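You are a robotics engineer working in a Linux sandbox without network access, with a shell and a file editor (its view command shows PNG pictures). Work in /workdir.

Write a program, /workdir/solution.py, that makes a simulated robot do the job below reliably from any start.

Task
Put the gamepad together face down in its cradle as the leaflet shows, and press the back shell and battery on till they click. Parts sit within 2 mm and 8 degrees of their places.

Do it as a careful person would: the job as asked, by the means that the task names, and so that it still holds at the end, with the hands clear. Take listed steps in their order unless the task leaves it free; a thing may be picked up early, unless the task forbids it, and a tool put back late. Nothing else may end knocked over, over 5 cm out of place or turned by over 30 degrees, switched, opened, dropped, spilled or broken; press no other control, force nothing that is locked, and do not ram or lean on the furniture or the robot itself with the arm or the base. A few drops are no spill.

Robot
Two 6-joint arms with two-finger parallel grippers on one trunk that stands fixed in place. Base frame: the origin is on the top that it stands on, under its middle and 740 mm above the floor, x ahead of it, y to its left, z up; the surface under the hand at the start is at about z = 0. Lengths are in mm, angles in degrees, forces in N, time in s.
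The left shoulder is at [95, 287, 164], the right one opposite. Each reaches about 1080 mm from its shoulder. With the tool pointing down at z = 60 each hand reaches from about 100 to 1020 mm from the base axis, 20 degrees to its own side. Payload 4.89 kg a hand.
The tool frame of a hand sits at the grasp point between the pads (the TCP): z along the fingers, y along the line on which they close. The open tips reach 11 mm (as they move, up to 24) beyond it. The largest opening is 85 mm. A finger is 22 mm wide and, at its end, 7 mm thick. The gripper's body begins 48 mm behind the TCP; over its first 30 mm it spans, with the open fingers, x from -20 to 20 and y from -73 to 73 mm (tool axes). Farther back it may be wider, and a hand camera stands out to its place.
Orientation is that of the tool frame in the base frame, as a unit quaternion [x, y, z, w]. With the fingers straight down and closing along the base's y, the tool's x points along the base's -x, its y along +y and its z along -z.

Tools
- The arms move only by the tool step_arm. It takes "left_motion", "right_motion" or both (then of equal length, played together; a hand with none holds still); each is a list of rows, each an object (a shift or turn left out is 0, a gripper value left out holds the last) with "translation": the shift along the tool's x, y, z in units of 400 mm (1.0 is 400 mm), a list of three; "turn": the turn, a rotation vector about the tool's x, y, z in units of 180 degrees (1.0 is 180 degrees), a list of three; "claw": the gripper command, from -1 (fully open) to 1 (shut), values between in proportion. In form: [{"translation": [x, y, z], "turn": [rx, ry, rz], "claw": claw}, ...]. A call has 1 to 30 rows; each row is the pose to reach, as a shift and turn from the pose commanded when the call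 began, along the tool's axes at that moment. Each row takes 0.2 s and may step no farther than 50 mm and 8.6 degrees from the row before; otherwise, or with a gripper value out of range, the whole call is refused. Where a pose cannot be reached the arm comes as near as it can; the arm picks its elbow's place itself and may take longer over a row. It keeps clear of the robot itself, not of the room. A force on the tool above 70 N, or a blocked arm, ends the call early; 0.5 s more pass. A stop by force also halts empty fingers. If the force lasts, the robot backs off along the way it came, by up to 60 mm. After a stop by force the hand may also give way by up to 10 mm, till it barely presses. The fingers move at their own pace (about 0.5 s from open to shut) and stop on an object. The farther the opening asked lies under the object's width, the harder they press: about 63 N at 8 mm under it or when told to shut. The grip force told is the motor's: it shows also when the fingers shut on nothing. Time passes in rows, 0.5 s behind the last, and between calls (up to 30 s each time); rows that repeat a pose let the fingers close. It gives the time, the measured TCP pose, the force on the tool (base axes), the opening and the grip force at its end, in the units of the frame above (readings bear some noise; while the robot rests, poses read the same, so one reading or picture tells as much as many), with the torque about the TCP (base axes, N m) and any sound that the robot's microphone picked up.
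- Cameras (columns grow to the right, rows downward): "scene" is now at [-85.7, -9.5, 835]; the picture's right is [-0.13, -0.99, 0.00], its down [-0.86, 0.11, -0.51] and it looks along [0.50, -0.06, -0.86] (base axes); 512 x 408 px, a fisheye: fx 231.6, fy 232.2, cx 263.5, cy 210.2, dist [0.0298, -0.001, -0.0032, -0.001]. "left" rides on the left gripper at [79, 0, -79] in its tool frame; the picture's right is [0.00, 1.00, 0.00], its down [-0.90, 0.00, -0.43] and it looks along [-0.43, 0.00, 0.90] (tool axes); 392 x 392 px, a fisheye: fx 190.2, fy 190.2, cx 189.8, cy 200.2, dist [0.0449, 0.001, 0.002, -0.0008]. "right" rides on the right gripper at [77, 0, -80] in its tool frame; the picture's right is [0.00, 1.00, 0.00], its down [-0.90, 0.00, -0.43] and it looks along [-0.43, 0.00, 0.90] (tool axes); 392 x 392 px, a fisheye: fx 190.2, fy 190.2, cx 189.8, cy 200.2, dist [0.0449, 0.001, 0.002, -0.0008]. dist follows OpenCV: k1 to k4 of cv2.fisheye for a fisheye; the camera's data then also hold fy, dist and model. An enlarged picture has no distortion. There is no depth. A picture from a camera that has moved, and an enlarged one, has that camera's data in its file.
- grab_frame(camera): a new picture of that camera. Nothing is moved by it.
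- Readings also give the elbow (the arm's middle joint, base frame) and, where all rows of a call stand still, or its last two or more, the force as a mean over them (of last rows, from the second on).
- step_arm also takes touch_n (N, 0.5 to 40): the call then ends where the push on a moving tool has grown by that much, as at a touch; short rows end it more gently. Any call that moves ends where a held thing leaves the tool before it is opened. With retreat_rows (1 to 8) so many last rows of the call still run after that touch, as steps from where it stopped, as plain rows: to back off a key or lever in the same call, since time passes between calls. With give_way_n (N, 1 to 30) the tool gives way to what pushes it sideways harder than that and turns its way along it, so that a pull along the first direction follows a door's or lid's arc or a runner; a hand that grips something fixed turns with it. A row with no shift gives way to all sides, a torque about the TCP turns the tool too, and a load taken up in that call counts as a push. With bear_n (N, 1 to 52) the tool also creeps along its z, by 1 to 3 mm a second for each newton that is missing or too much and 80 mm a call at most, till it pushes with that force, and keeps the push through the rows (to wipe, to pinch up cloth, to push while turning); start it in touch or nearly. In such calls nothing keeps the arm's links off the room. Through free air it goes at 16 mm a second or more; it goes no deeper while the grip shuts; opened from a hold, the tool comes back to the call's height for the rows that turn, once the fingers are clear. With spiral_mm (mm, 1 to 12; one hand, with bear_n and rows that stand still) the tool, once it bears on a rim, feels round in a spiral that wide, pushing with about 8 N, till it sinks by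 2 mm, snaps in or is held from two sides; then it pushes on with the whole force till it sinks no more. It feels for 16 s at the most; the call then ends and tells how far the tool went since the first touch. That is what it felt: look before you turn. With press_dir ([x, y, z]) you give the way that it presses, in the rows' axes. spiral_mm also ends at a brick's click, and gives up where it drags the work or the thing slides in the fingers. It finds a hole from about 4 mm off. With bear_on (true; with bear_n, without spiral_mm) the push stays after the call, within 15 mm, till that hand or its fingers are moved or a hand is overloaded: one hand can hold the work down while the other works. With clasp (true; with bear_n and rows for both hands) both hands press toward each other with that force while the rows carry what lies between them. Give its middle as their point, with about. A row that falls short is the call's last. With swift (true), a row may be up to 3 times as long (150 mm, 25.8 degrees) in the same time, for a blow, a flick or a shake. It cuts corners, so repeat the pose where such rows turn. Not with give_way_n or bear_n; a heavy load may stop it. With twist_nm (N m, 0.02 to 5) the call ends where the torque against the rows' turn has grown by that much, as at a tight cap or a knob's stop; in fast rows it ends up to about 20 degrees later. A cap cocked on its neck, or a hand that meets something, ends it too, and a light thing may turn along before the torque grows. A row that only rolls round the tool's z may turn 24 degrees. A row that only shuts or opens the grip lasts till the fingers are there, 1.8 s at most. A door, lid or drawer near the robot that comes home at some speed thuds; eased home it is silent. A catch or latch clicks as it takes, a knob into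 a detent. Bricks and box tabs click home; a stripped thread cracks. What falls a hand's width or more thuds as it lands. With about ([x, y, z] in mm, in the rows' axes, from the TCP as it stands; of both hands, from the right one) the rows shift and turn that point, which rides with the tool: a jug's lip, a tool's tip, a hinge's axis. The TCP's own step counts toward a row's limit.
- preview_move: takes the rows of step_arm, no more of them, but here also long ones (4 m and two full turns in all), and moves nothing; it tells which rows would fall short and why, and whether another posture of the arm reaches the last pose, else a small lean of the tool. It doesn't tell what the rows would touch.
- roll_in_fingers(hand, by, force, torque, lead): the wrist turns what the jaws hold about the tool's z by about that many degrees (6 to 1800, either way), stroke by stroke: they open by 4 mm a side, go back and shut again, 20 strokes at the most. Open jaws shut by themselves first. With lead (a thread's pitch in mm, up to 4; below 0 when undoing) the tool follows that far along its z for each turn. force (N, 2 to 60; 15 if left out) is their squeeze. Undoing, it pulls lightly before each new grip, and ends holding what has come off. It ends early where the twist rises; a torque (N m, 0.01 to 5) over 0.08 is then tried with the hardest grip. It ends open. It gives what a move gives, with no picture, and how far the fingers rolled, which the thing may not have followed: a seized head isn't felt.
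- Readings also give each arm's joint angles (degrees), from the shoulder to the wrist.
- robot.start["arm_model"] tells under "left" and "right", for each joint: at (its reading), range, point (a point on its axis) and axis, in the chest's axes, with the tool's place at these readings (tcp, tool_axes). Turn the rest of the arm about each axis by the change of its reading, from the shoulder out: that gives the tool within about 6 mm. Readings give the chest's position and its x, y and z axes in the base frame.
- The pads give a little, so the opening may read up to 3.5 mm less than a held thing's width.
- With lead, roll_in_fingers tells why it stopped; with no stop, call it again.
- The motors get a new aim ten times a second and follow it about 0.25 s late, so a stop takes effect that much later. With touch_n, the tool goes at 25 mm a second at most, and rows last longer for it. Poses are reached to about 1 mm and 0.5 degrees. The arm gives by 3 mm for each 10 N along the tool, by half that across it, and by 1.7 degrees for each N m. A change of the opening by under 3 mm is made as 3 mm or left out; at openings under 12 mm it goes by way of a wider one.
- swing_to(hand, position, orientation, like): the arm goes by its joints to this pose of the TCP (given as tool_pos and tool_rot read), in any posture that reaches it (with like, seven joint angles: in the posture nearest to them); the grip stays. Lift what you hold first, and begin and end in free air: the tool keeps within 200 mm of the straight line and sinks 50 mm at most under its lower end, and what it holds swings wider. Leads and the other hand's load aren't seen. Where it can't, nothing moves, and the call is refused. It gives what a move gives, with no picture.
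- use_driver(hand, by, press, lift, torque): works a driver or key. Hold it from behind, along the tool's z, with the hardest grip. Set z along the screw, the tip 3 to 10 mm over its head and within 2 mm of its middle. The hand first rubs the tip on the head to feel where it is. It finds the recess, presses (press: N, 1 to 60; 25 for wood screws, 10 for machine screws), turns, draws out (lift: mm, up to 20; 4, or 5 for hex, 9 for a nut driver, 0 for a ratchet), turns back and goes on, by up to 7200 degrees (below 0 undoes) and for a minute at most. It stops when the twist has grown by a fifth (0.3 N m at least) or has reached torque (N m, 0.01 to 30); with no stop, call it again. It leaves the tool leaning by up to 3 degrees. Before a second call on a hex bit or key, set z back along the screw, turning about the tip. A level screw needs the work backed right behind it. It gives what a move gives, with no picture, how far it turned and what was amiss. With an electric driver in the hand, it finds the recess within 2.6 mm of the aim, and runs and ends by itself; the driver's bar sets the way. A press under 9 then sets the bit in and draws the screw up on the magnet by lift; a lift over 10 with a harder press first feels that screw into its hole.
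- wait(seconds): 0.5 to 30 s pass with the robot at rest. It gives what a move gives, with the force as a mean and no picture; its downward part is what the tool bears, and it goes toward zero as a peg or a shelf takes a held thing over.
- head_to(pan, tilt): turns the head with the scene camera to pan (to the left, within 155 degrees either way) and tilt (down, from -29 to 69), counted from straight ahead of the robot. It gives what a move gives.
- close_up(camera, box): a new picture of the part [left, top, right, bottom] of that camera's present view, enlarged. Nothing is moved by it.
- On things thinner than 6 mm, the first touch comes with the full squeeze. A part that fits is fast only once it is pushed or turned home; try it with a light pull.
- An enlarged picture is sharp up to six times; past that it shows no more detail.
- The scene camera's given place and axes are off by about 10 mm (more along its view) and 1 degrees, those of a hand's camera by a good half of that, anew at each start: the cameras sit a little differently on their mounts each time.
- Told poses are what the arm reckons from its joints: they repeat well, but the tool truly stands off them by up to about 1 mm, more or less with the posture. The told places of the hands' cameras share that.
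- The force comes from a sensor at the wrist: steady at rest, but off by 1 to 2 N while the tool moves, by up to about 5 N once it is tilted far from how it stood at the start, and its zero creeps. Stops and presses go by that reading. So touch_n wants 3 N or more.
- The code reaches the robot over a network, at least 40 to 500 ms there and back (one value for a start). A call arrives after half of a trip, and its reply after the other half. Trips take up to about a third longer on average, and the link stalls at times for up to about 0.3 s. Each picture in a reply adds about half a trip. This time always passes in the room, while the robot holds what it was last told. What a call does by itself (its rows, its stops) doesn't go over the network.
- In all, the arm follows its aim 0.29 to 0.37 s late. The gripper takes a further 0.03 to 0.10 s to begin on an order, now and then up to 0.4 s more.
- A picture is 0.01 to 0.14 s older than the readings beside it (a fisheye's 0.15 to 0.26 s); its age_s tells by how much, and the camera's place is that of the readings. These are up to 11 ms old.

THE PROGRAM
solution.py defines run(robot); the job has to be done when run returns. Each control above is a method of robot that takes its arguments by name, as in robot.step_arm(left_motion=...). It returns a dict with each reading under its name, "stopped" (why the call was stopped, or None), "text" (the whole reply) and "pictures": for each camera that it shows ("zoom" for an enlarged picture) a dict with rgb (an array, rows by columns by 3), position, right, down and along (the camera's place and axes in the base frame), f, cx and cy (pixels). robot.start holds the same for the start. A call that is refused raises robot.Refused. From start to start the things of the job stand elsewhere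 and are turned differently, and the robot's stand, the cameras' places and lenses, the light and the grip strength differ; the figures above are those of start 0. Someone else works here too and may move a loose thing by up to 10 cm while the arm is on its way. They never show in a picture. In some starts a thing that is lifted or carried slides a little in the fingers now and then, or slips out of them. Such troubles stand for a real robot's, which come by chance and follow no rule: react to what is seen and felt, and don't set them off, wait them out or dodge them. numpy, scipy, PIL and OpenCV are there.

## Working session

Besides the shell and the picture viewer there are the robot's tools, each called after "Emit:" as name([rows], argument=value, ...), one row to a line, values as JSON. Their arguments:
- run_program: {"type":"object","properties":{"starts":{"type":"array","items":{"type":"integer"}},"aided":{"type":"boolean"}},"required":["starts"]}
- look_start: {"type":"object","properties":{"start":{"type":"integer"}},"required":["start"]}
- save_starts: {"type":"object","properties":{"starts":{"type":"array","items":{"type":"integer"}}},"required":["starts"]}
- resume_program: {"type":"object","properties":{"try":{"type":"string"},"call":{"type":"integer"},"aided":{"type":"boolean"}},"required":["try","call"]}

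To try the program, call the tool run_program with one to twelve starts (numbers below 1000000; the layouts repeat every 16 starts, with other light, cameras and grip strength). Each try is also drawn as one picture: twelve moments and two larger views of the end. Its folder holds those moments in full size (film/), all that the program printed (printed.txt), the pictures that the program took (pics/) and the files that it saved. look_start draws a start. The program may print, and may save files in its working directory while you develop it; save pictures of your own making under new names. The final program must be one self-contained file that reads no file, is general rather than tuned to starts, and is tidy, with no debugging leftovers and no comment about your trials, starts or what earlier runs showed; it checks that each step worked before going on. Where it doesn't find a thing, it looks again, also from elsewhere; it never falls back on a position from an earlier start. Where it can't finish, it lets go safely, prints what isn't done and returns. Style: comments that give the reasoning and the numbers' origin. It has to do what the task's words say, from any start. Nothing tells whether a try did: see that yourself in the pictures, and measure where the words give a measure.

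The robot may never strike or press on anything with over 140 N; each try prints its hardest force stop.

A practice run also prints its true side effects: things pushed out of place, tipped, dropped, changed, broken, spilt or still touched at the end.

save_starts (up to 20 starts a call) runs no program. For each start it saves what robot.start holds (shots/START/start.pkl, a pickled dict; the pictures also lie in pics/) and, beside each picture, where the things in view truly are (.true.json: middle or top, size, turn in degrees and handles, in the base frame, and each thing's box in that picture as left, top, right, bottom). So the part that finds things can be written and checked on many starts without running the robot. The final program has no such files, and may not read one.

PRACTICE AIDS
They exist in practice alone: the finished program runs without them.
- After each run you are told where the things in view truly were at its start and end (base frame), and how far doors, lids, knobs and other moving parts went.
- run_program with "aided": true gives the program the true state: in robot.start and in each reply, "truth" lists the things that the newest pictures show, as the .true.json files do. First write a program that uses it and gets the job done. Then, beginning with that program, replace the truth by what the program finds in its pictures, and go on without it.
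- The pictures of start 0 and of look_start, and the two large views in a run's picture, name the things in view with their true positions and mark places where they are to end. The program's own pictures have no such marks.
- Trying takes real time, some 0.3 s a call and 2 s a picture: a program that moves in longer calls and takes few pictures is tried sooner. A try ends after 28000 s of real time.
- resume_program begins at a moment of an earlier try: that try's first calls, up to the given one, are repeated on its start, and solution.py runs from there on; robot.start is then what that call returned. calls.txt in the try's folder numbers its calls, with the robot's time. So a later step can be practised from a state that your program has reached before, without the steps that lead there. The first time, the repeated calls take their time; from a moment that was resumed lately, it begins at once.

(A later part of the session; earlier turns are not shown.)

```bash
cd /workdir && cat src/a_geometry.py src/aa_debug.py src/b_parts.py
```

```text
import copy
import functools
import itertools

import cv2
import numpy as np
from scipy.optimize import least_squares
from scipy.spatial.transform import Rotation

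# ---------------------------------------------------------------------------
# Geometry. Lengths are in mm, angles in degrees, poses are 4x4 matrices.
# ---------------------------------------------------------------------------

X, Y, Z = np.eye(3)


def unit(v):
    v = np.asarray(v, float)
    return v / (np.linalg.norm(v, axis=-1, keepdims=True) + 1e-12)


def rot(axis, degrees=None):
    """Rotation about an axis, or by a rotation vector in degrees."""
    vector = np.asarray(axis, float) if degrees is None else unit(axis) * degrees
    return cv2.Rodrigues(np.radians(vector))[0]


def rotvec(R):
    return np.degrees(Rotation.from_matrix(R).as_rotvec())


def pose(p=(0, 0, 0), R=None):
    T = np.eye(4)
    T[:3, 3] = p
    if R is not None:
        T[:3, :3] = R
    return T


def inv(T):
    return pose(-T[:3, :3].T @ T[:3, 3], T[:3, :3].T)


def apply(T, points):
    return np.asarray(points, float) @ T[:3, :3].T + T[:3, 3]


def shifted(T, by):
    return pose(T[:3, 3] + by, T[:3, :3])


def flat(x, y, z, yaw=0.0):
    return pose((x, y, z), rot(Z, yaw))


def heading(v):
    return np.degrees(np.arctan2(v[1], v[0]))


def bearing(azimuth, tilt):
    """The direction that is tilted so far from straight up, toward that azimuth."""
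    return rot(Z, azimuth) @ rot(Y, tilt) @ Z


def angle_between(a, b):
    return np.degrees(np.arccos(np.clip(unit(a) @ unit(b), -1, 1)))


def distance(A, B):
    return np.linalg.norm(A[:3, 3] - B[:3, 3])


def turn_between(A, B):
    return np.linalg.norm(rotvec(A[:3, :3] @ B[:3, :3].T))


def tilt_of(T):
    return angle_between(T[:3, 2], Z)


def wrap(degrees, period=360.0):
    return (degrees + period / 2) % period - period / 2


def turn_onto(a, b):
    """The least rotation that takes direction a to direction b."""
    axis = np.cross(a, b)
    if np.linalg.norm(axis) < 1e-9:
        axis = np.cross(a, X if abs(unit(a)[0]) < 0.9 else Y)
    return rot(axis, angle_between(a, b))


def levelled(T):
    return pose(T[:3, 3], turn_onto(T[:3, 2], Z) @ T[:3, :3])


def arc(cx, cy, r, start, end):
    a = np.radians(np.linspace(start, end, max(2, int(abs(end - start) / 10) + 1)))
    return np.stack([cx + r * np.cos(a), cy + r * np.sin(a)], 1)


def circle(cx, cy, r):
    return arc(cx, cy, r, 0, 360)[:-1]


def rectangle(x0, x1, y0, y1, r=0.0):
    if not r:
        return np.array([[x1, y1], [x0, y1], [x0, y0], [x1, y0]], float)
    return np.vstack([arc(x1 - r, y1 - r, r, 0, 90), arc(x0 + r, y1 - r, r, 90, 180),
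                      arc(x0 + r, y0 + r, r, 180, 270), arc(x1 - r, y0 + r, r, 270, 360)])


def cross(cx, cy, length, width):
    a, b = length / 2, width / 2
    arm = np.array([[a, -b], [a, b], [b, b]])
    return np.vstack([arm @ rot(Z, 90 * k)[:2, :2].T for k in range(4)]) + [cx, cy]


def mirrored(half):
    """The whole outline from its half at y > 0, both running counter-clockwise."""
    return np.vstack([half, half[::-1] * [1, -1]])


class Solid:
    """A part's shape as a stack of prisms (outline, z0, z1, holes), with points along its edges.

    Each edge point has a tangent and the normals of the two faces that meet there. From these
    and a voxel copy of the shape follows which of the points a camera sees.
    """

    def __init__(self, prisms, spacing=1.0, voxel=0.25, fillet=0.0):
        self.prisms = [(np.asarray(p[0], float), p[1], p[2], p[3] if len(p) > 3 else []) for p in prisms]
        self.corners = np.vstack([np.c_[outline, np.full(len(outline), z)]
                                  for outline, z0, z1, _ in self.prisms for z in (z0, z1)])
        self.low, self.high = self.corners.min(0), self.corners.max(0)
        self.middle = (self.low + self.high) / 2
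        self.radius = np.linalg.norm(self.corners - self.middle, axis=1).max()
        self.voxel, self.fillet = voxel, fillet
        self._fill_voxels()
        edges = []
        for outline, z0, z1, holes in self.prisms:
            for contour in [outline] + [np.asarray(h, float)[::-1] for h in holes]:
                edges += self._edges_of(contour, z0, z1, spacing)
        self.group = np.concatenate([np.full(len(e[0]), k) for k, e in enumerate(edges)])
        self.points, self.tangents, self.face_a, self.face_b, self.smooth = map(np.concatenate, zip(*edges))
        self.outside = self.points + 1.6 * voxel * unit(self.face_a + self.face_b)
        # Where two prisms meet flush or in a hollow corner, there is no edge to be seen.
        aside = 1.3 * voxel * (self.face_a - self.face_b) * ~self.smooth[:, None]
        exposed = ~(self.contains(self.outside) | self.contains(self.points + aside)
                    & aside.any(1) | self.contains(self.points - aside) & aside.any(1))
        for name in ('group', 'points', 'tangents', 'face_a', 'face_b', 'smooth', 'outside'):
            setattr(self, name, getattr(self, name)[exposed])

    def _fill_voxels(self):
        self.origin = self.low - 2 * self.voxel
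        size = np.ceil((self.high - self.origin) / self.voxel).astype(int) + 3
        self.filled = np.zeros(size, bool)
        heights = self.origin[2] + self.voxel * np.arange(size[2])
        for outline, z0, z1, holes in self.prisms:
            layer = np.zeros(size[:2], np.uint8)
            for value, contour in [(1, outline)] + [(0, h) for h in holes]:
                cells = (np.asarray(contour) - self.origin[:2]) / self.voxel
                cv2.fillPoly(layer, [np.round(cells[:, ::-1] * 16).astype(np.int32)], value, shift=4)
            self.filled[:, :, (heights >= z0) & (heights <= z1)] |= layer[:, :, None] > 0

    @staticmethod
    def _edges_of(contour, z0, z1, spacing):
        sides = np.roll(contour, -1, 0) - contour
        lengths = np.linalg.norm(sides, axis=1)
        contour, sides, lengths = (a[lengths > 1e-6] for a in (contour, sides, lengths))
        tangents = np.c_[unit(sides), np.zeros(len(sides))]
        normals = np.cross(tangents, Z)
        ends = np.cumsum(lengths)
        count = max(8, int(ends[-1] / spacing))
        along = (np.arange(count) + 0.5) * ends[-1] / count
        k = np.searchsorted(ends, along)
        xy = contour[k] + sides[k] * (1 - (ends[k] - along) / lengths[k])[:, None]
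        edges = [(np.c_[xy, np.full(count, z)], tangents[k], normals[k], np.tile(up * Z, (count, 1)),
                  np.zeros(count, bool)) for z, up in ((z1, 1), (z0, -1))]
        # Upright edges: corners, and on round walls the lines that can become the outline.
        rungs = max(1, int((z1 - z0) / spacing))
        heights = z0 + (np.arange(rungs) + 0.5) * (z1 - z0) / rungs
        before = np.roll(normals, 1, 0)
        k = np.repeat(np.arange(len(contour)), rungs)
        smooth = (normals * before).sum(1) > np.cos(np.radians(35))
        edges.append((np.c_[contour[k], np.tile(heights, len(contour))], np.tile(Z, (len(k), 1)),
                      normals[k], before[k], smooth[k]))
        return edges

    def contains(self, points):
        cells = np.round((points - self.origin) / self.voxel).astype(np.int32)
        np.clip(cells, 0, np.array(self.filled.shape) - 1, out=cells)
        return self.filled[cells[..., 0], cells[..., 1], cells[..., 2]]

    def hides(self, points, eye):
        """Whether this solid lies between each point and the eye (both in its own frame)."""
        rays = unit(eye - points)
        with np.errstate(divide='ignore', invalid='ignore'):
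            a, b = (self.low - points) / rays, (self.high - points) / rays
        near = np.maximum(np.nanmax(np.minimum(a, b), axis=1), 0)
        far = np.nanmin(np.maximum(a, b), axis=1)
        through = np.nonzero(far > near)[0]
        hidden = np.zeros(len(points), bool)
        if len(through):
            steps = near[through, None] + np.linspace(0, 1, 32) * (far - near)[through, None]
            hidden[through] = self.contains(points[through, None] + steps[..., None] * rays[through, None]).any(1)
        return hidden

    def seen_from(self, eye):
        """Indices of the edge points seen from the eye, and which of them lie on an outline."""
        rays = eye - self.points
        front_a, front_b = (rays * self.face_a).sum(1) > 0, (rays * self.face_b).sum(1) > 0
        outline = front_a != front_b
        k = np.nonzero(outline | (front_a & ~self.smooth))[0]
        k = k[~self.hides(self.outside[k], eye)]
        return k, outline[k]

    def rounded(self, k, outline, eye):
        """Where these edge points appear from the eye, given that the edges are rounded."""
        if not self.fillet:
            return self.points[k]
        corner = self.face_a[k] + self.face_b[k]
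        grazed = unit(np.cross(self.tangents[k], eye - self.points[k]))
        grazed *= np.sign((grazed * corner).sum(1, keepdims=True))
        shift = np.where(outline[:, None], grazed, unit(corner)) - corner
        return self.points[k] + self.fillet * shift * ~self.smooth[k, None]


import time as _time
_T0 = _time.time()
def note(*a): print('[%4d]' % (_time.time() - _T0), *a, flush=True)
def shown(T): return '%s y%.1f t%.1f' % (np.round(T[:3, 3], 2).tolist(), heading(T[:3, 0]), tilt_of(T))


def tip_depth(opening):
    """How far the finger tips reach beyond the TCP: they swing on links 57 mm long."""
    return np.sqrt(57.15 ** 2 - (opening / 2 - 5.3) ** 2) - 32.3


def finger_boxes(opening):
    """Boxes (low and high corner in tool axes) round the two pads, their backings and their links."""
    tip, half = tip_depth(opening), opening / 2
    boxes = []
    for low, high in (((-11, half, tip - 38), (11, half + 7.5, tip)),
                      ((-7.5, half + 7.5, tip - 38), (7.5, half + 14.5, tip - 6)),
                      ((-19, min(half + 2, 12), -60), (19, half + 35, tip - 36))):
        boxes += [(np.array(low), np.array(high)),
                  (np.array([low[0], -high[1], low[2]]), np.array([high[0], -low[1], high[2]]))]
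    return boxes


# The gripper's knuckles, its body, the box on its back and the camera's housing.
BODY_BOXES = [(np.array(low), np.array(high)) for low, high in (
    ((-20, -73, -90), (20, 73, -46)), ((-42, -45, -200), (42, 45, -76)),
    ((-64, -24, -128), (-40, 24, -76)), ((68, -20, -118), (107, 20, -76)))]


def shell_outline(grow=0.0):
    """Both shells' outline: x runs toward the shoulder keys, y to the left as it lies in the cradle."""
    return mirrored(np.vstack([arc(25, 62, 14 + grow, 0, 90), arc(-3, 62, 14 + grow, 90, 110),
                               arc(-15, 52, 24 + grow, 78, 248), arc(-26.9, 20.6, 9.9 - grow, 68, 0)]))


def face_shell():
    holes = [circle(6 + dx, 48 + dy, 6) for dx, dy in ((12.5, 0), (-12.5, 0), (0, 12.5), (0, -12.5))]
    home = [circle(18, 0, 6), rectangle(-5.6, -0.4, 3.7, 14.3), rectangle(-5.6, -0.4, -14.3, -3.7)]
    plus = [cross(6, -48, 24.6, 8.6)]
    wall = np.vstack([[[39, 54.5]], shell_outline(), [[39, -54.5], [37, -54.5]], shell_outline(-2)[::-1], [[37, 54.5]]])
    prisms = [(shell_outline(), 0, 2.5, holes + home + plus), (wall, 2.5, 10.2), (rectangle(37, 39, -25, 25), 2.5, 10.2),
              (circle(6, 48, 21), 2.5, 5.4, holes), (rectangle(-12, 28, -19, 19), 2.5, 5.4, home),
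              (circle(6, -48, 17), 2.5, 5.4, plus),
              (rectangle(35.2, 36.7, -5, 5), 2.5, 14), (rectangle(-14.7, -13.2, -5, 5), 2.5, 14)]
    for s in (1, -1):
        prisms += [(circle(-26.3, 52.8 * s, 9.2), 2.5, 8, [circle(-26.3, 52.8 * s, 8)]),
                   (circle(18, 15 * s, 3.5), 5, 15), (circle(18, 15 * s, 1.7), 15, 20),
                   (rectangle(29, 30.6, 40 * s - 10, 40 * s + 10), 2.5, 8),
                   (rectangle(7, 17, 73 * s - 0.75, 73 * s + 0.75), 2.5, 14)]
        prisms += [(circle(6 + dx, 48 * s + dy, 1.6), 2.5, 14.5) for dx in (14.2, -14.2) for dy in (14.2, -14.2)]
    return Solid(prisms, 1.5, 0.4)


def cradle():
    pocket = shell_outline(0.5)
    pocket = pocket[(pocket[:, 1] > 28)]
    cheek = np.vstack([[[39.5, 58], [48, 58]], arc(40, 78, 8, 0, 90), arc(-40, 78, 8, 90, 180), [[-48, 28]], pocket[::-1]])
    return Solid([(rectangle(-51.8, 51.8, -89.8, 89.8), 0, 7.6), (rectangle(-48, 48, -86, 86, 8), 7.6, 13, [shell_outline(-4)]),
                  (cheek, 13, 19), ((cheek * [1, -1])[::-1], 13, 19)], 1.5, 0.5)


def back_shell():
    return Solid([(shell_outline(), 0, 14), (rectangle(-7, 31, -31, 31, 1.5), 14, 18, [rectangle(-4.5, 28.5, -28.5, 28.5)])],
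                 1.5, 0.4)


def circuit_board():
    return Solid([(rectangle(-20, 20, -66, 66, 6), 0, 1.6, [circle(10, 15, 2.25), circle(10, -15, 2.25)]),
                  (rectangle(-2.5, 10.5, -45, -27), 1.6, 4), (rectangle(-13.5, -2.5, -5.5, 5.5), 1.6, 2.8),
                  (rectangle(-17.5, -12.5, 45.5, 54.5), 1.6, 5), (rectangle(-17.5, -12.5, -54.5, -45.5), 1.6, 5)], 1.0, 0.3)


def contact_pad():
    quarter = np.vstack([arc(0, 0, 21, -37, 37), arc(14.2, 14.2, 2.75, -30, -240)])
    outline = np.vstack([quarter @ rot(Z, 90 * k)[:2, :2].T for k in range(4)])
    domes = [(circle(dx, dy, r), z0, z1) for dx, dy in ((12.5, 0), (-12.5, 0), (0, 12.5), (0, -12.5))
             for r, z0, z1 in ((5, 2.5, 4.3), (2.8, 4.3, 4.5))]
    return Solid([(outline, 0, 2.5)] + domes, 1.0, 0.25)


def battery():
    return Solid([(rectangle(-16, 16, -28, 28), 0, 13.4)], 1.0, 0.4, fillet=1.2)


def button():
    return Solid([(circle(0, 0, 4.7), 0, 0.9), (circle(0, 0, 5.8), 0.9, 8), (circle(0, 0, 7.03), 8, 13)], 0.8)


def motor():
    return Solid([(circle(0, 0, 6.4), 0, 1), (circle(0, 0, 7.53), 1, 13), (circle(0, 0, 6.02), 13, 18)], 0.8)


def cross_key():
    return Solid([(cross(0, 0, 23.5, 7.3), 0, 8), (circle(0, 0, 14.5), 8, 11.5), (circle(0, 0, 2.5), 11.5, 12.8)], 0.8)


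def menu_strip():
    return Solid([(rectangle(-2, 2, 4.1, 13.9), 0, 7.9), (rectangle(-2, 2, -13.9, -4.1), 0, 7.9),
                  (rectangle(-6, 6, -15.95, 15.95), 7.9, 12)], 0.8, fillet=0.5)


def shoulder_key():
    return Solid([(rectangle(-5.75, -0.65, -17.9, 17.9), 0, 9.9), (rectangle(-0.65, 5.75, -14, 14), 0, 9.9)], 0.8, fillet=0.8)


class Pinch:
    """Two opposite faces to grip: the frame's y runs between them, and they span x and z in that frame.

    offsets: how far beside the pads' middle they may be held.
    """

    def __init__(self, width, x, z, frame=np.eye(4), offsets=(0, -2.5, 2.5, -5, 5, -7.5, 7.5), cost=0.0):
        self.width, self.frame, self.offsets, self.cost = width, frame, offsets, cost
        self.patch = np.array([[a, 0, b] for a in np.linspace(*x, 9) for b in np.linspace(*z, 9)])


class Kind:
    """What a part looks like, how it can lie, how it can be gripped and how it goes in.

    colours: ranges of hue, saturation and value (against the table's white).
    spins: in how many turns about its z it is the same; flips: whether it is the same upside down.
    rolls: the turns about its y in which it rests.
    depths: how far the finger tips may reach past the top of the faces that they grip.
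    entry: how far over its seat it first meets its hole, pins or walls.
    drop: how far over its seat it may be let go, with those already guiding it.
    squeeze: how far under its width the fingers are told to close.
    top: the point at which it is pressed; proud: how far over its seat it may rest until it has clicked.
    """

    def __init__(self, name, solid, colours, spins, rolls, pinches, depths, entry, drop, squeeze=3.0, flips=False,
                 top=None, proud=0.0):
        self.name, self.solid, self.colours, self.spins, self.rolls = name, solid, colours, spins, rolls
        self.pinches, self.depths, self.entry, self.drop, self.squeeze = pinches, depths, entry, drop, squeeze
        self.top, self.proud = (0, 0, solid.high[2]) if top is None else top, proud
        self.small = solid.radius < 25
        self.symmetries = [flat(0, 0, 0, 360 * k / spins) for k in range(spins)]
        if flips:
            self.symmetries.append(pose((0, 0, solid.high[2]), rot(X, 180)))

    def attitudes(self, roll, leaning=False):
        """Rotations in which it may lie with that roll: on a flat top, or leaning on something."""
        yaws = np.arange(0, 360 if roll % 180 else 360 / self.spins, 12 if self.small else 5)
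        leans = [rot(bearing(azimuth, 90), 20 if self.small else 9) for azimuth in range(0, 360, 60)]
        return [lean @ rot(Z, yaw) @ rot(Y, roll) for lean in (leans if leaning else [np.eye(3)]) for yaw in yaws]

    def nearest(self, T, like):
        """Of the poses that look the same as T, the one that is turned most like the given one."""
        if self.spins == ROUND:
            return pose(T[:3, 3], turn_onto(like[:3, 2], T[:3, 2]) @ like[:3, :3])
        return max((T @ S for S in self.symmetries), key=lambda U: np.trace(U[:3, :3].T @ like[:3, :3]))

    def upright(self, T):
        """Of the poses that look the same as T, the least tilted; a round part gets a level y."""
        if self.spins == ROUND:
            return pose(T[:3, 3], rot(Z, heading(T[:3, 2]) if tilt_of(T) > 5 else 0) @ rot(Y, tilt_of(T) * (tilt_of(T) > 5)))
        return min((T @ S for S in self.symmetries[:1] + self.symmetries[self.spins:]), key=tilt_of)


ROUND = 24
ACROSS = flat(0, 0, 0, 90)
PALE, DARK, GREEN = (0, 360, 0, 0.2, 0.55, 9), (0, 360, 0, 0.25, 0, 0.6), (105, 165, 0.1, 1, 0.05, 9)
BOARD_TOP, CRADLE_FLOOR = 10.0, 8.0
BOARD = Solid([(rectangle(-130, 130, -300, 300), 0, BOARD_TOP)], 10.0, 2.0)
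CRADLE = cradle()
BUTTON = button()
BUTTONS = {colour: Kind(colour + ' button', BUTTON, [ranges], ROUND, (0, 80, 180),
                        [Pinch(14, (0, 0), (8, 13)), Pinch(11.6, (0, 0), (0.9, 7.5), cost=3.0)],
                        depths=(3, 4, 5.5, 7), entry=8.0, drop=8.0)
           for colour, ranges in (('green', (112, 136, 0.5, 1, 0.15, 9)), ('white', PALE), ('orange', (12, 35, 0.45, 1, 0.2, 9)),
                                  ('blue', (205, 240, 0.4, 1, 0.12, 9)), ('pink', (300, 355, 0.12, 0.65, 0.2, 9)))}
STRIP = Kind('menu strip', menu_strip(), [(0, 360, 0, 0.22, 0.08, 0.8)], 2, (0, 62, 180),
             [Pinch(32, (-5.5, 5.5), (8.2, 11.8)), Pinch(12, (-10, 10), (8.2, 11.8), ACROSS, (0,), 2.0),
              Pinch(27.8, (-1.5, 1.5), (0.5, 7.5), cost=3.0)],
             depths=(3, 4, 6, 9), entry=7.9, drop=6.5)
CROSS = Kind('cross key', cross_key(), [DARK], 4, (0, 70, 174),
             [Pinch(29, (0, 0), (8, 11.5), flat(0, 0, 0, turn), (0, -3, 3, -6, 6), abs(turn) / 60) for turn in range(-30, 46, 15)]
             + [Pinch(23.5, (-3.5, 3.5), (0, 7.5), cost=3.0)],
             depths=(3, 4, 6), entry=8.0, drop=6.5)
MOTOR = Kind('motor', motor(), [(30, 62, 0.45, 1, 0.12, 9), (0, 360, 0, 0.2, 0, 9)], ROUND, (0, 90, 180),
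             [Pinch(15, (0, 0), (1, 13))], depths=(3.5, 5, 7, 9), entry=5.5, drop=3.0)
KEY = Kind('shoulder key', shoulder_key(), [(348, 12, 0.35, 1, 0.12, 9)], 1, (0, 90, 270),
           [Pinch(36, (-5.3, -1.1), (0.4, 9.6)), Pinch(11.5, (-10, 10), (0.4, 9.6), ACROSS, (0,), 1.0),
            Pinch(10, (-5, 5), (-10, 10), pose((0, 0, 5), rot(X, 90)), (0,), 3.0),
            Pinch(28, (-0.2, 5.3), (0.4, 9.6), cost=1.0)],
           depths=(3, 4, 6), entry=7.7, drop=4.0, flips=True)
PAD = Kind('contact pad', contact_pad(), [(0, 360, 0, 0.2, 0.45, 9)], 4, (0, 180),
           [Pinch(42, (0, 0), (0, 2.5), flat(0, 0, 0, turn), (0, -3, 3, -6, 6), abs(turn) / 30) for turn in range(-20, 21, 10)],
           depths=(3, 4), entry=4.1, drop=5.5)
CIRCUIT = Kind('circuit board', circuit_board(), [(255, 295, 0.35, 1, 0.15, 9)], 1, (0,),
               [Pinch(40, (-3, 3), (0, 1.6), flat(0, y, 0, 90), (0,), abs(y) / 30) for y in (0, -18, 18)],
               depths=(3.5, 4.5), entry=5.0, drop=2.5, top=(-6, 0, 2.8))
FACE = Kind('face shell', face_shell(), [PALE], 1, (0,), [Pinch(56, (-3, 3), (0, 10), flat(11, 0, 0, 90), (0,))],
            depths=(5.5, 7), entry=6.0, drop=1.0, squeeze=5.0, top=(0, 0, 5.4))
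BACK = Kind('back shell', back_shell(), [PALE], 1, (0,), [Pinch(56, (-3, 3), (0, 14), flat(11, 0, 0, 90), (0,))],
            depths=(7, 10), entry=6.0, drop=4.0, squeeze=5.0, top=(12, 0, 14), proud=4.0)
BATTERY = Kind('battery', battery(), [DARK], 2, (0, 90),
               [Pinch(32, (-5, 5), (1, 12.6), ACROSS, (0, -7, 7)), Pinch(56, (-5, 5), (1, 12.6), offsets=(0,), cost=2.0)],
               depths=(5, 7), entry=4.0, drop=2.5, squeeze=5.0, proud=3.0)
```

```bash
cd /workdir && cat src/c_vision.py
```

```text
# ---------------------------------------------------------------------------
# Pictures, and fitting a shape's edges to them
# ---------------------------------------------------------------------------

class Picture:
    """A picture with its camera's pose (x right, y down, z along the view)."""

    def __init__(self, data, camera):
        self.rgb = np.ascontiguousarray(data['rgb'])
        self.camera = camera
        self.f = np.array([data['f'], data.get('fy', data['f'])], float)
        self.centre = np.array([data['cx'], data['cy']], float)
        self.dist = np.asarray(data['dist'], float) if data.get('model') == 'fisheye' else None
        self.tool, self.opening = None, None
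        self.white = np.full(3, 200.0)
        self._smooth, self._edge_maps, self._hsv = None, {}, None

    @property
    def eye(self):
        return self.camera[:3, 3]

    @property
    def smooth(self):
        if self._smooth is None:
            # The square root lifts dark edges, as on the black parts, without much lifting the grain.
            self._smooth = cv2.GaussianBlur(20 * np.sqrt(self.rgb.astype(np.float32) + 12), (0, 0), 0.8)
        return self._smooth

    def coloured(self, colours):
        """Which pixels lie in one of these ranges of hue, saturation and value."""
        if self._hsv is None:
            balanced = cv2.GaussianBlur(self.rgb, (0, 0), 0.7) / self.white
            self._hsv = np.moveaxis(cv2.cvtColor(balanced.astype(np.float32), cv2.COLOR_RGB2HSV), -1, 0)
        h, s, v = self._hsv
        mask = np.zeros(h.shape, bool)
        for h0, h1, s0, s1, v0, v1 in colours:
            # In the dark, grain alone gives some saturation.
            mask |= ((h - h0) % 360 <= ((h1 - h0) % 360 or 360)) & (s >= s0) & (s * v <= s1 * v + 0.015) & (v >= v0) & (v <= v1)
        return mask

    def silhouette(self, solid, T):
        mask = np.zeros(self.rgb.shape[:2], np.uint8)
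        for outline, z0, z1, _ in solid.prisms:
            for z in np.linspace(z0, z1, int(z1 - z0) + 2):
                pixels = self.project(apply(T, np.c_[outline, np.full(len(outline), z)]))
                cv2.fillPoly(mask, [np.round(np.clip(pixels, -2000, 2000) * 8).astype(np.int32)], 1, shift=3)
        return mask

    def edge_maps(self, shrink):
        """Edge strength for eight directions, in the picture shrunk by that factor, spread by a pixel or two."""
        if shrink not in self._edge_maps:
            small = cv2.resize(self.smooth, None, fx=1 / shrink, fy=1 / shrink, interpolation=cv2.INTER_AREA)
            dx, dy = (cv2.Sobel(small, cv2.CV_32F, *order, scale=0.25) for order in ((1, 0), (0, 1)))
            xx, yy, xy = (dx * dx).sum(2), (dy * dy).sum(2), (dx * dy).sum(2)
            step, normal = np.sqrt(xx + yy), 0.5 * np.arctan2(2 * xy, xx - yy)
            across = np.stack([np.cos(normal), np.sin(normal)], -1)
            grid = np.stack(np.meshgrid(np.arange(step.shape[1]), np.arange(step.shape[0])), -1)
            ridge = (step >= sample(step, grid + across)) & (step >= sample(step, grid - across))
            strength = ridge * np.maximum(step - EDGE_FLOOR / 2, 0) / (step + 3 * EDGE_FLOOR)
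            maps = [cv2.dilate((strength * np.cos(normal - k * np.pi / 8) ** 8).astype(np.float32), np.ones((3, 3)))
                    for k in range(8)]
            self._edge_maps[shrink] = np.array([np.pad(cv2.GaussianBlur(m, (0, 0), 0.8), 1) for m in maps])
        return self._edge_maps[shrink]

    def project(self, points):
        d = (np.asarray(points, float) - self.eye) @ self.camera[:3, :3]
        if self.dist is None:
            return self.centre + self.f * d[..., :2] / np.maximum(d[..., 2:], 1e-3)
        r = np.linalg.norm(d[..., :2], axis=-1, keepdims=True) + 1e-9
        theta = np.arctan2(r, d[..., 2:])
        bent = theta * np.polyval(np.r_[self.dist[::-1], 1], theta ** 2)
        return self.centre + self.f * d[..., :2] * bent / r

    def px_per_mm(self, point):
        return self.f[0] / max((point - self.eye) @ self.camera[:3, 2], 1.0)

    def inside(self, pixels, margin=2.0):
        height, width = self.rgb.shape[:2]
        return ((pixels >= margin) & (pixels <= np.array([width, height]) - 1 - margin)).all(-1)

    def behind_hand(self, points):
        """Whether the hand that carries the camera hides these points."""
        if self.tool is None:
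            return np.zeros(np.shape(points)[:-1], bool)
        to_tool = inv(self.tool)
        eye = apply(to_tool, self.eye)
        rays = apply(to_tool, points) - eye
        rays[rays == 0] = 1e-9
        hidden = np.zeros(rays.shape[:-1], bool)
        for low, high in finger_boxes(self.opening) + BODY_BOXES[:1]:
            a, b = (low - 0.6 - eye) / rays, (high + 0.6 - eye) / rays
            enter, leave = np.minimum(a, b).max(-1), np.maximum(a, b).min(-1)
            hidden |= (enter < leave) & (enter < 1) & (leave > 0)
        return hidden


def sample(image, pixels):
    pixels = np.asarray(pixels, np.float32)
    return cv2.remap(image, pixels[..., 0], pixels[..., 1], cv2.INTER_LINEAR, borderMode=cv2.BORDER_REPLICATE)


class Edges:
    """The edge points of a solid that one picture shows, and the picture's edges next to them."""

    def __init__(self, picture, solid, T, others=(), keep=None):
        self.picture = picture
        eye = apply(inv(T), picture.eye)
        k, outline = solid.seen_from(eye)
        world = apply(T, solid.points[k])
        shown = picture.inside(picture.project(world), 3) & ~picture.behind_hand(apply(T, solid.outside[k]))
        for other, place in others:
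            shown &= ~other.hides(apply(inv(place) @ T, solid.outside[k]), apply(inv(place), picture.eye))
        if keep is not None:
            shown &= keep[k]
        self.index, self.outline = k[shown], outline[shown]
        self.points, self.tangents = solid.rounded(self.index, self.outline, eye), solid.tangents[self.index]
        self.scale = picture.px_per_mm(apply(T, solid.middle))

    def __len__(self):
        return len(self.points)

    def in_picture(self, T):
        """The points' pixels, and the edges' unit tangents and normals there."""
        pixels = self.picture.project(apply(T, self.points))
        along = unit(self.picture.project(apply(T, self.points + 0.3 * self.tangents)) - pixels)
        return pixels, along, along[:, ::-1] * [1, -1]

    def match(self, T, reach):
        """Finds for each point the picture's edge within reach (mm): strong and near ones win."""
        pixels, along, self.normals = self.in_picture(T)
        span = max(reach * self.scale, 2.0)
        offsets = np.arange(-np.ceil(span) - 2, np.ceil(span) + 3)
        line = pixels[:, None] + offsets[None, :, None] * self.normals[:, None]
        a, b, c = (sample(self.picture.smooth, line + s * along[:, None]) for s in (-1.5, 0, 1.5))
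        profile = (a + b + c) / 3
        step = np.linalg.norm(profile[:, 2:] - profile[:, :-2], axis=2)
        # An edge that crosses ours, like a line of the mat, also changes along it.
        crossing = np.linalg.norm(c - a, axis=2)[:, 1:-1] / 1.5
        left, mid, right = step[:, :-2], step[:, 1:-1], step[:, 2:]
        peak = (mid >= left) & (mid > right) & (mid > 1.5 * crossing[:, 1:-1]) & (mid > EDGE_FLOOR)
        strength = mid / (mid + 4 * EDGE_FLOOR)
        best = (peak * strength * np.exp(-(offsets[2:-2] / span) ** 2)).argmax(1)
        row = np.arange(len(best))
        left, mid, right = left[row, best], mid[row, best], right[row, best]
        fine = np.clip(0.5 * (left - right) / np.minimum(left - 2 * mid + right, -1e-6), -0.5, 0.5)
        self.found = pixels + (offsets[2:-2][best] + fine)[:, None] * self.normals
        self.weights = (peak * strength)[row, best] * np.where(self.outline, 1.0, 0.5)

    def misses(self, T):
        """How far (mm) each point lies off the edge that was found for it."""
        return ((self.picture.project(apply(T, self.points)) - self.found) * self.normals).sum(1) / self.scale


EDGE_FLOOR = 5.0          # colour step over two pixels that stands clear of the cameras' grain
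COLOUR_WEIGHT = 0.4       # how much the right colour counts beside the right edges
FREE = np.eye(6)          # ways a pose may change in a fit: shifts, then turns, in base axes
LYING = FREE[:, [0, 1, 5]]


def nudged(T, pivot, change):
    R = rot(change[3:])
    return pose(pivot + change[:3] + R @ (T[:3, 3] - pivot), R @ T[:3, :3])


def robust_step(residuals, jacobian, weights, reach, hold=0.02, so_far=0.0):
    """A Gauss-Newton step that ignores points far off the rest (Cauchy weights), and is held back toward zero."""
    step = np.zeros(jacobian.shape[1])
    for _ in range(4):
        w = weights / (1 + ((residuals + jacobian @ step) / (0.3 * reach)) ** 2)
        weighted = jacobian.T * w
        step = -np.linalg.solve(weighted @ jacobian + hold * np.eye(len(step)), weighted @ residuals + hold * so_far)
    return step


class Fit:
    """A fitted pose, and how well the pictures bear it out (0 to 1)."""

    def __init__(self, T, support, count):
        self.T, self.support, self.count = T, support, count


def fit_pose(pictures, solid, T, ways=FREE, reaches=(2.5, 1.5, 1.0, 0.6, 0.4), others=(), likely=False):
    """Moves the solid from pose T until its edges lie on the pictures' edges.

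    With likely, each way's length tells how far T is likely to be off in that way.
    """
    seen_at, so_far = None, np.zeros(ways.shape[1])
    for reach in reaches:
        if seen_at is None or np.abs(apply(T, solid.corners) - apply(seen_at, solid.corners)).max() > 0.7:
            views = [v for v in (Edges(p, solid, T, others) for p in pictures) if len(v) >= 5]
            seen_at = T
        if not views:
            return Fit(T, 0.0, 0)
        if not ways.shape[1]:
            break
        for view in views:
            view.match(T, reach)
        pivot = apply(T, solid.middle)
        here, *moved = (np.concatenate([v.misses(nudged(T, pivot, 0.01 * way)) for v in views])
                        for way in [np.zeros(6)] + list(ways.T))
        jacobian = (np.array(moved) - here).T / 0.01
        weights = np.concatenate([v.weights for v in views])
        # Neighbouring points err together: all of them tell as much as one measurement to 0.03 mm.
        step = robust_step(here, jacobian, weights, reach, *((weights.sum() * 0.03 ** 2 + 1e-6, so_far) if likely else ()))
        so_far = so_far + step
        T = nudged(T, pivot, ways @ step)
    support, total = 0.0, 0.0
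    for view in views:
        view.match(T, 0.5)
        tolerance = max(0.3, 1.0 / view.scale)
        support += (view.weights * np.exp(-(view.misses(T) / tolerance) ** 2)).sum()
        total += np.where(view.outline, 1.0, 0.5).sum()
    return Fit(T, support / total, total)


def grid_of(reach, step, heights=(0.0,)):
    """Shifts on a level grid within a circle, at each of the heights."""
    line = np.arange(-np.floor(reach / step), np.floor(reach / step) + 1) * step
    return np.array([[x, y, z] for z in heights for x in line for y in line if np.hypot(x, y) <= reach + 1e-6])


def search_pose(pictures, solid, guesses, shifts, blur, others=(), colours=()):
    """Tries each guess at each shift, letting edges lie about blur (mm) off. Gives the poses, best first."""
    tints = [np.pad(picture.coloured(colours), 1) if colours else None for picture in pictures]
    found = []
    for T in guesses:
        score, total = np.zeros(len(shifts)), 1e-6
        for picture, tint in zip(pictures, tints):
            edges = Edges(picture, solid, T, others)
            if len(edges) < 5:
                continue
            stride = len(edges) // 70 + 1
            normals = edges.in_picture(T)[2][::stride]
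            direction = np.round(np.arctan2(normals[:, 1], normals[:, 0]) * 8 / np.pi).astype(int) % 8
            shrink = max(1.0, round(blur * edges.scale) / 2)
            maps = picture.edge_maps(shrink)
            pixels = picture.project(apply(T, edges.points[::stride]) + shifts[:, None])
            cells = np.clip((pixels + 0.5) / shrink + 1, 0, np.array(maps.shape[:0:-1]) - 1).astype(int)
            weights = np.where(edges.outline[::stride], 1.0, 0.5) * stride
            score += maps[direction, cells[..., 1], cells[..., 0]] @ weights
            total += weights.sum()
            if colours:
                # The mat's lines are edges too, so the colour just inside the part's edges counts as well.
                k = edges.index[::2 * stride]
                inner = solid.points[k] - 1.5 * unit(solid.face_a[k] + solid.face_b[k])
                pixels = picture.project(apply(T, inner) + shifts[:, None])
                cells = np.clip(pixels + 1.5, 0, np.array(tint.shape[::-1]) - 1).astype(int)
                score += COLOUR_WEIGHT * weights.sum() * tint[cells[..., 1], cells[..., 0]].mean(1)
        found.append(Fit(shifted(T, shifts[score.argmax()]), score.max() / total, total))
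    return sorted(found, key=lambda fit: -fit.support)


def from_above(picture, low, high, z, cell):
    """The picture laid onto the level z, with rows along x and columns along y, and where it shows that level."""
    x, y = np.meshgrid(np.arange(low[0], high[0], cell), np.arange(low[1], high[1], cell), indexing='ij')
    points = np.stack([x, y, np.broadcast_to(z, x.shape)], -1)
    pixels = picture.project(points)
    ahead = (points - picture.eye) @ picture.camera[:3, 2] > 0
    return sample(picture.rgb, pixels), picture.inside(pixels) & ahead & ~picture.behind_hand(points)


class Overhead(Picture):
    """A picture redrawn as from straight above, a pixel to the millimetre on the kit board's level."""

    def __init__(self, picture, centre, half, board):
        self.source, self.low = picture, np.asarray(centre[:2]) - half
        image, self.shown = from_above(picture, self.low, self.low + 2 * half, BOARD_TOP, 1.0)
        eye = picture.eye
        super().__init__({'rgb': image, 'f': eye[2] - BOARD_TOP, 'cx': eye[1] - self.low[1], 'cy': eye[0] - self.low[0]},
                         pose(eye, np.stack([Y, X, -Z], 1)))
        self.white = picture.white
        # The ground is the green board, the green mat or the pale table.
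        on_board = cv2.erode(self.silhouette(BOARD, board), np.ones((5, 5))) > 0
        self.foreign = self.solid_patches(~self.coloured([GREEN]) & (on_board | ~self.coloured([PALE])))
        # A part of the ground's own colour still stands out by its shading.
        ground = Picture({'rgb': cv2.medianBlur(image, 45), 'f': 1, 'cx': 0, 'cy': 0}, self.camera)
        self.odd = self.foreign | self.solid_patches(np.linalg.norm(self.smooth - ground.smooth, axis=2) > 28)

    def cells(self, points):
        """The rows and columns at which these points show."""
        cells = np.clip(self.project(points) + 0.5, 0, len(self.rgb) - 1).astype(int)
        return cells[:, 1], cells[:, 0]

    def solid_patches(self, mask):
        """The mask without what is as thin as the mat's lines."""
        return cv2.morphologyEx((mask & self.shown).astype(np.uint8), cv2.MORPH_OPEN, np.ones((3, 3))) > 0

    def without(self, mask, things):
        for solid, T in things:
            mask = mask & (cv2.dilate(self.silhouette(solid, T), np.ones((5, 5))) == 0)
        return mask

    def spots(self, kind, known):
        """The middles of patches that stand out and have this kind's colour, apart from the known things."""
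        mask = self.solid_patches(self.without(self.coloured(kind.colours) & self.odd, known))
        size = int(0.9 * np.sqrt(np.prod((kind.solid.high - kind.solid.low)[:2]))) | 1
        share = cv2.GaussianBlur(mask.astype(np.float32), (0, 0), size / 3.5)
        peaks = np.argwhere((share == cv2.dilate(share, np.ones((size, size)))) & (share > 0.2))
        return self.low + np.array(spread(peaks, size)).reshape(-1, 2)


def spread(items, apart, place=lambda item: item):
    """The items in their order, without those that lie near an earlier one."""
    kept = []
    for item in items:
        if all(np.linalg.norm(place(item) - place(other)) > apart for other in kept):
            kept.append(item)
    return kept


def fit_camera(pictures, solid, T, correction, reaches=(2.0, 1.5, 1.0, 0.6, 0.4, 0.3)):
    """Finds how a hand camera truly sits on its mount, and with it the pose of a solid that lies at a known height."""
    def changed(step):
        mount = correction @ pose(step[:3], rot(step[3:6]))
        for picture in pictures:
            picture.camera = picture.told @ mount
        return mount, nudged(T, T[:3, 3], LYING @ step[6:])

    def misses(step):
        place = changed(step)[1]
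        return np.concatenate([view.misses(place) for view in views])

    for reach in reaches:
        changed(np.zeros(9))
        views = [Edges(picture, solid, T) for picture in pictures]
        for view in views:
            view.match(T, reach)
        here = misses(np.zeros(9))
        jacobian = np.array([misses(0.01 * way) - here for way in np.eye(9)]).T / 0.01
        correction, T = changed(robust_step(here, jacobian, np.concatenate([v.weights for v in views]), reach))
    return correction, T


def colour_match(pictures, kind, T):
    """How much of the part's silhouette has its colour, and how much of a band round it."""
    shares = []
    for picture in pictures:
        silhouette, coloured = picture.silhouette(kind.solid, T), picture.coloured(kind.colours)
        mm = picture.px_per_mm(apply(T, kind.solid.middle))
        away = cv2.distanceTransform(1 - silhouette, cv2.DIST_L2, 3)
        band = (away > 0.5 * mm + 1) & (away < 3 * mm + 1)
        if silhouette.any() and band.any():
            shares.append([coloured[silhouette > 0].mean(), coloured[band].mean()])
    return np.mean(shares, 0) if shares else np.zeros(2)


def judged(pictures, kind, fit):
    fit.inside, around = colour_match(pictures, kind, fit.T)
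    fit.score = fit.support + COLOUR_WEIGHT * (fit.inside - around)
    return fit


def lying_at(solid, R, spot, level):
    """The pose with that rotation whose middle is over the spot and whose lowest corner is on that level."""
    middle = R @ solid.middle
    return pose((spot[0] - middle[0], spot[1] - middle[1], level - (solid.corners @ R[2]).min()), R)


def recognise(pictures, kind, spot, reach, levels, others=(), leaning=False):
    """The best pose for a part of this kind that lies near the spot on one of these levels."""
    blur = 1.7 if kind.small else 3.0
    reaches = (2.0, 1.4, 1.0, 0.6, 0.4) if kind.small else (4.0, 3.0, 2.0, 1.4, 1.0, 0.6, 0.4)
    fits = []
    for roll in kind.rolls:
        # What shows of the part is worked out on the highest level, where the ground hides nothing.
        guesses = [lying_at(kind.solid, R, spot, max(levels)) for R in kind.attitudes(roll, leaning)]
        shifts = grid_of(reach, blur, np.array(levels) - max(levels))
        rough = search_pose(pictures, kind.solid, guesses, shifts, blur, colours=kind.colours)
        fits += [fit_pose(pictures, kind.solid, fit.T, FREE, reaches, others) for fit in rough[:3]]
    return max((judged(pictures, kind, fit) for fit in fits), key=lambda fit: fit.score)
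```

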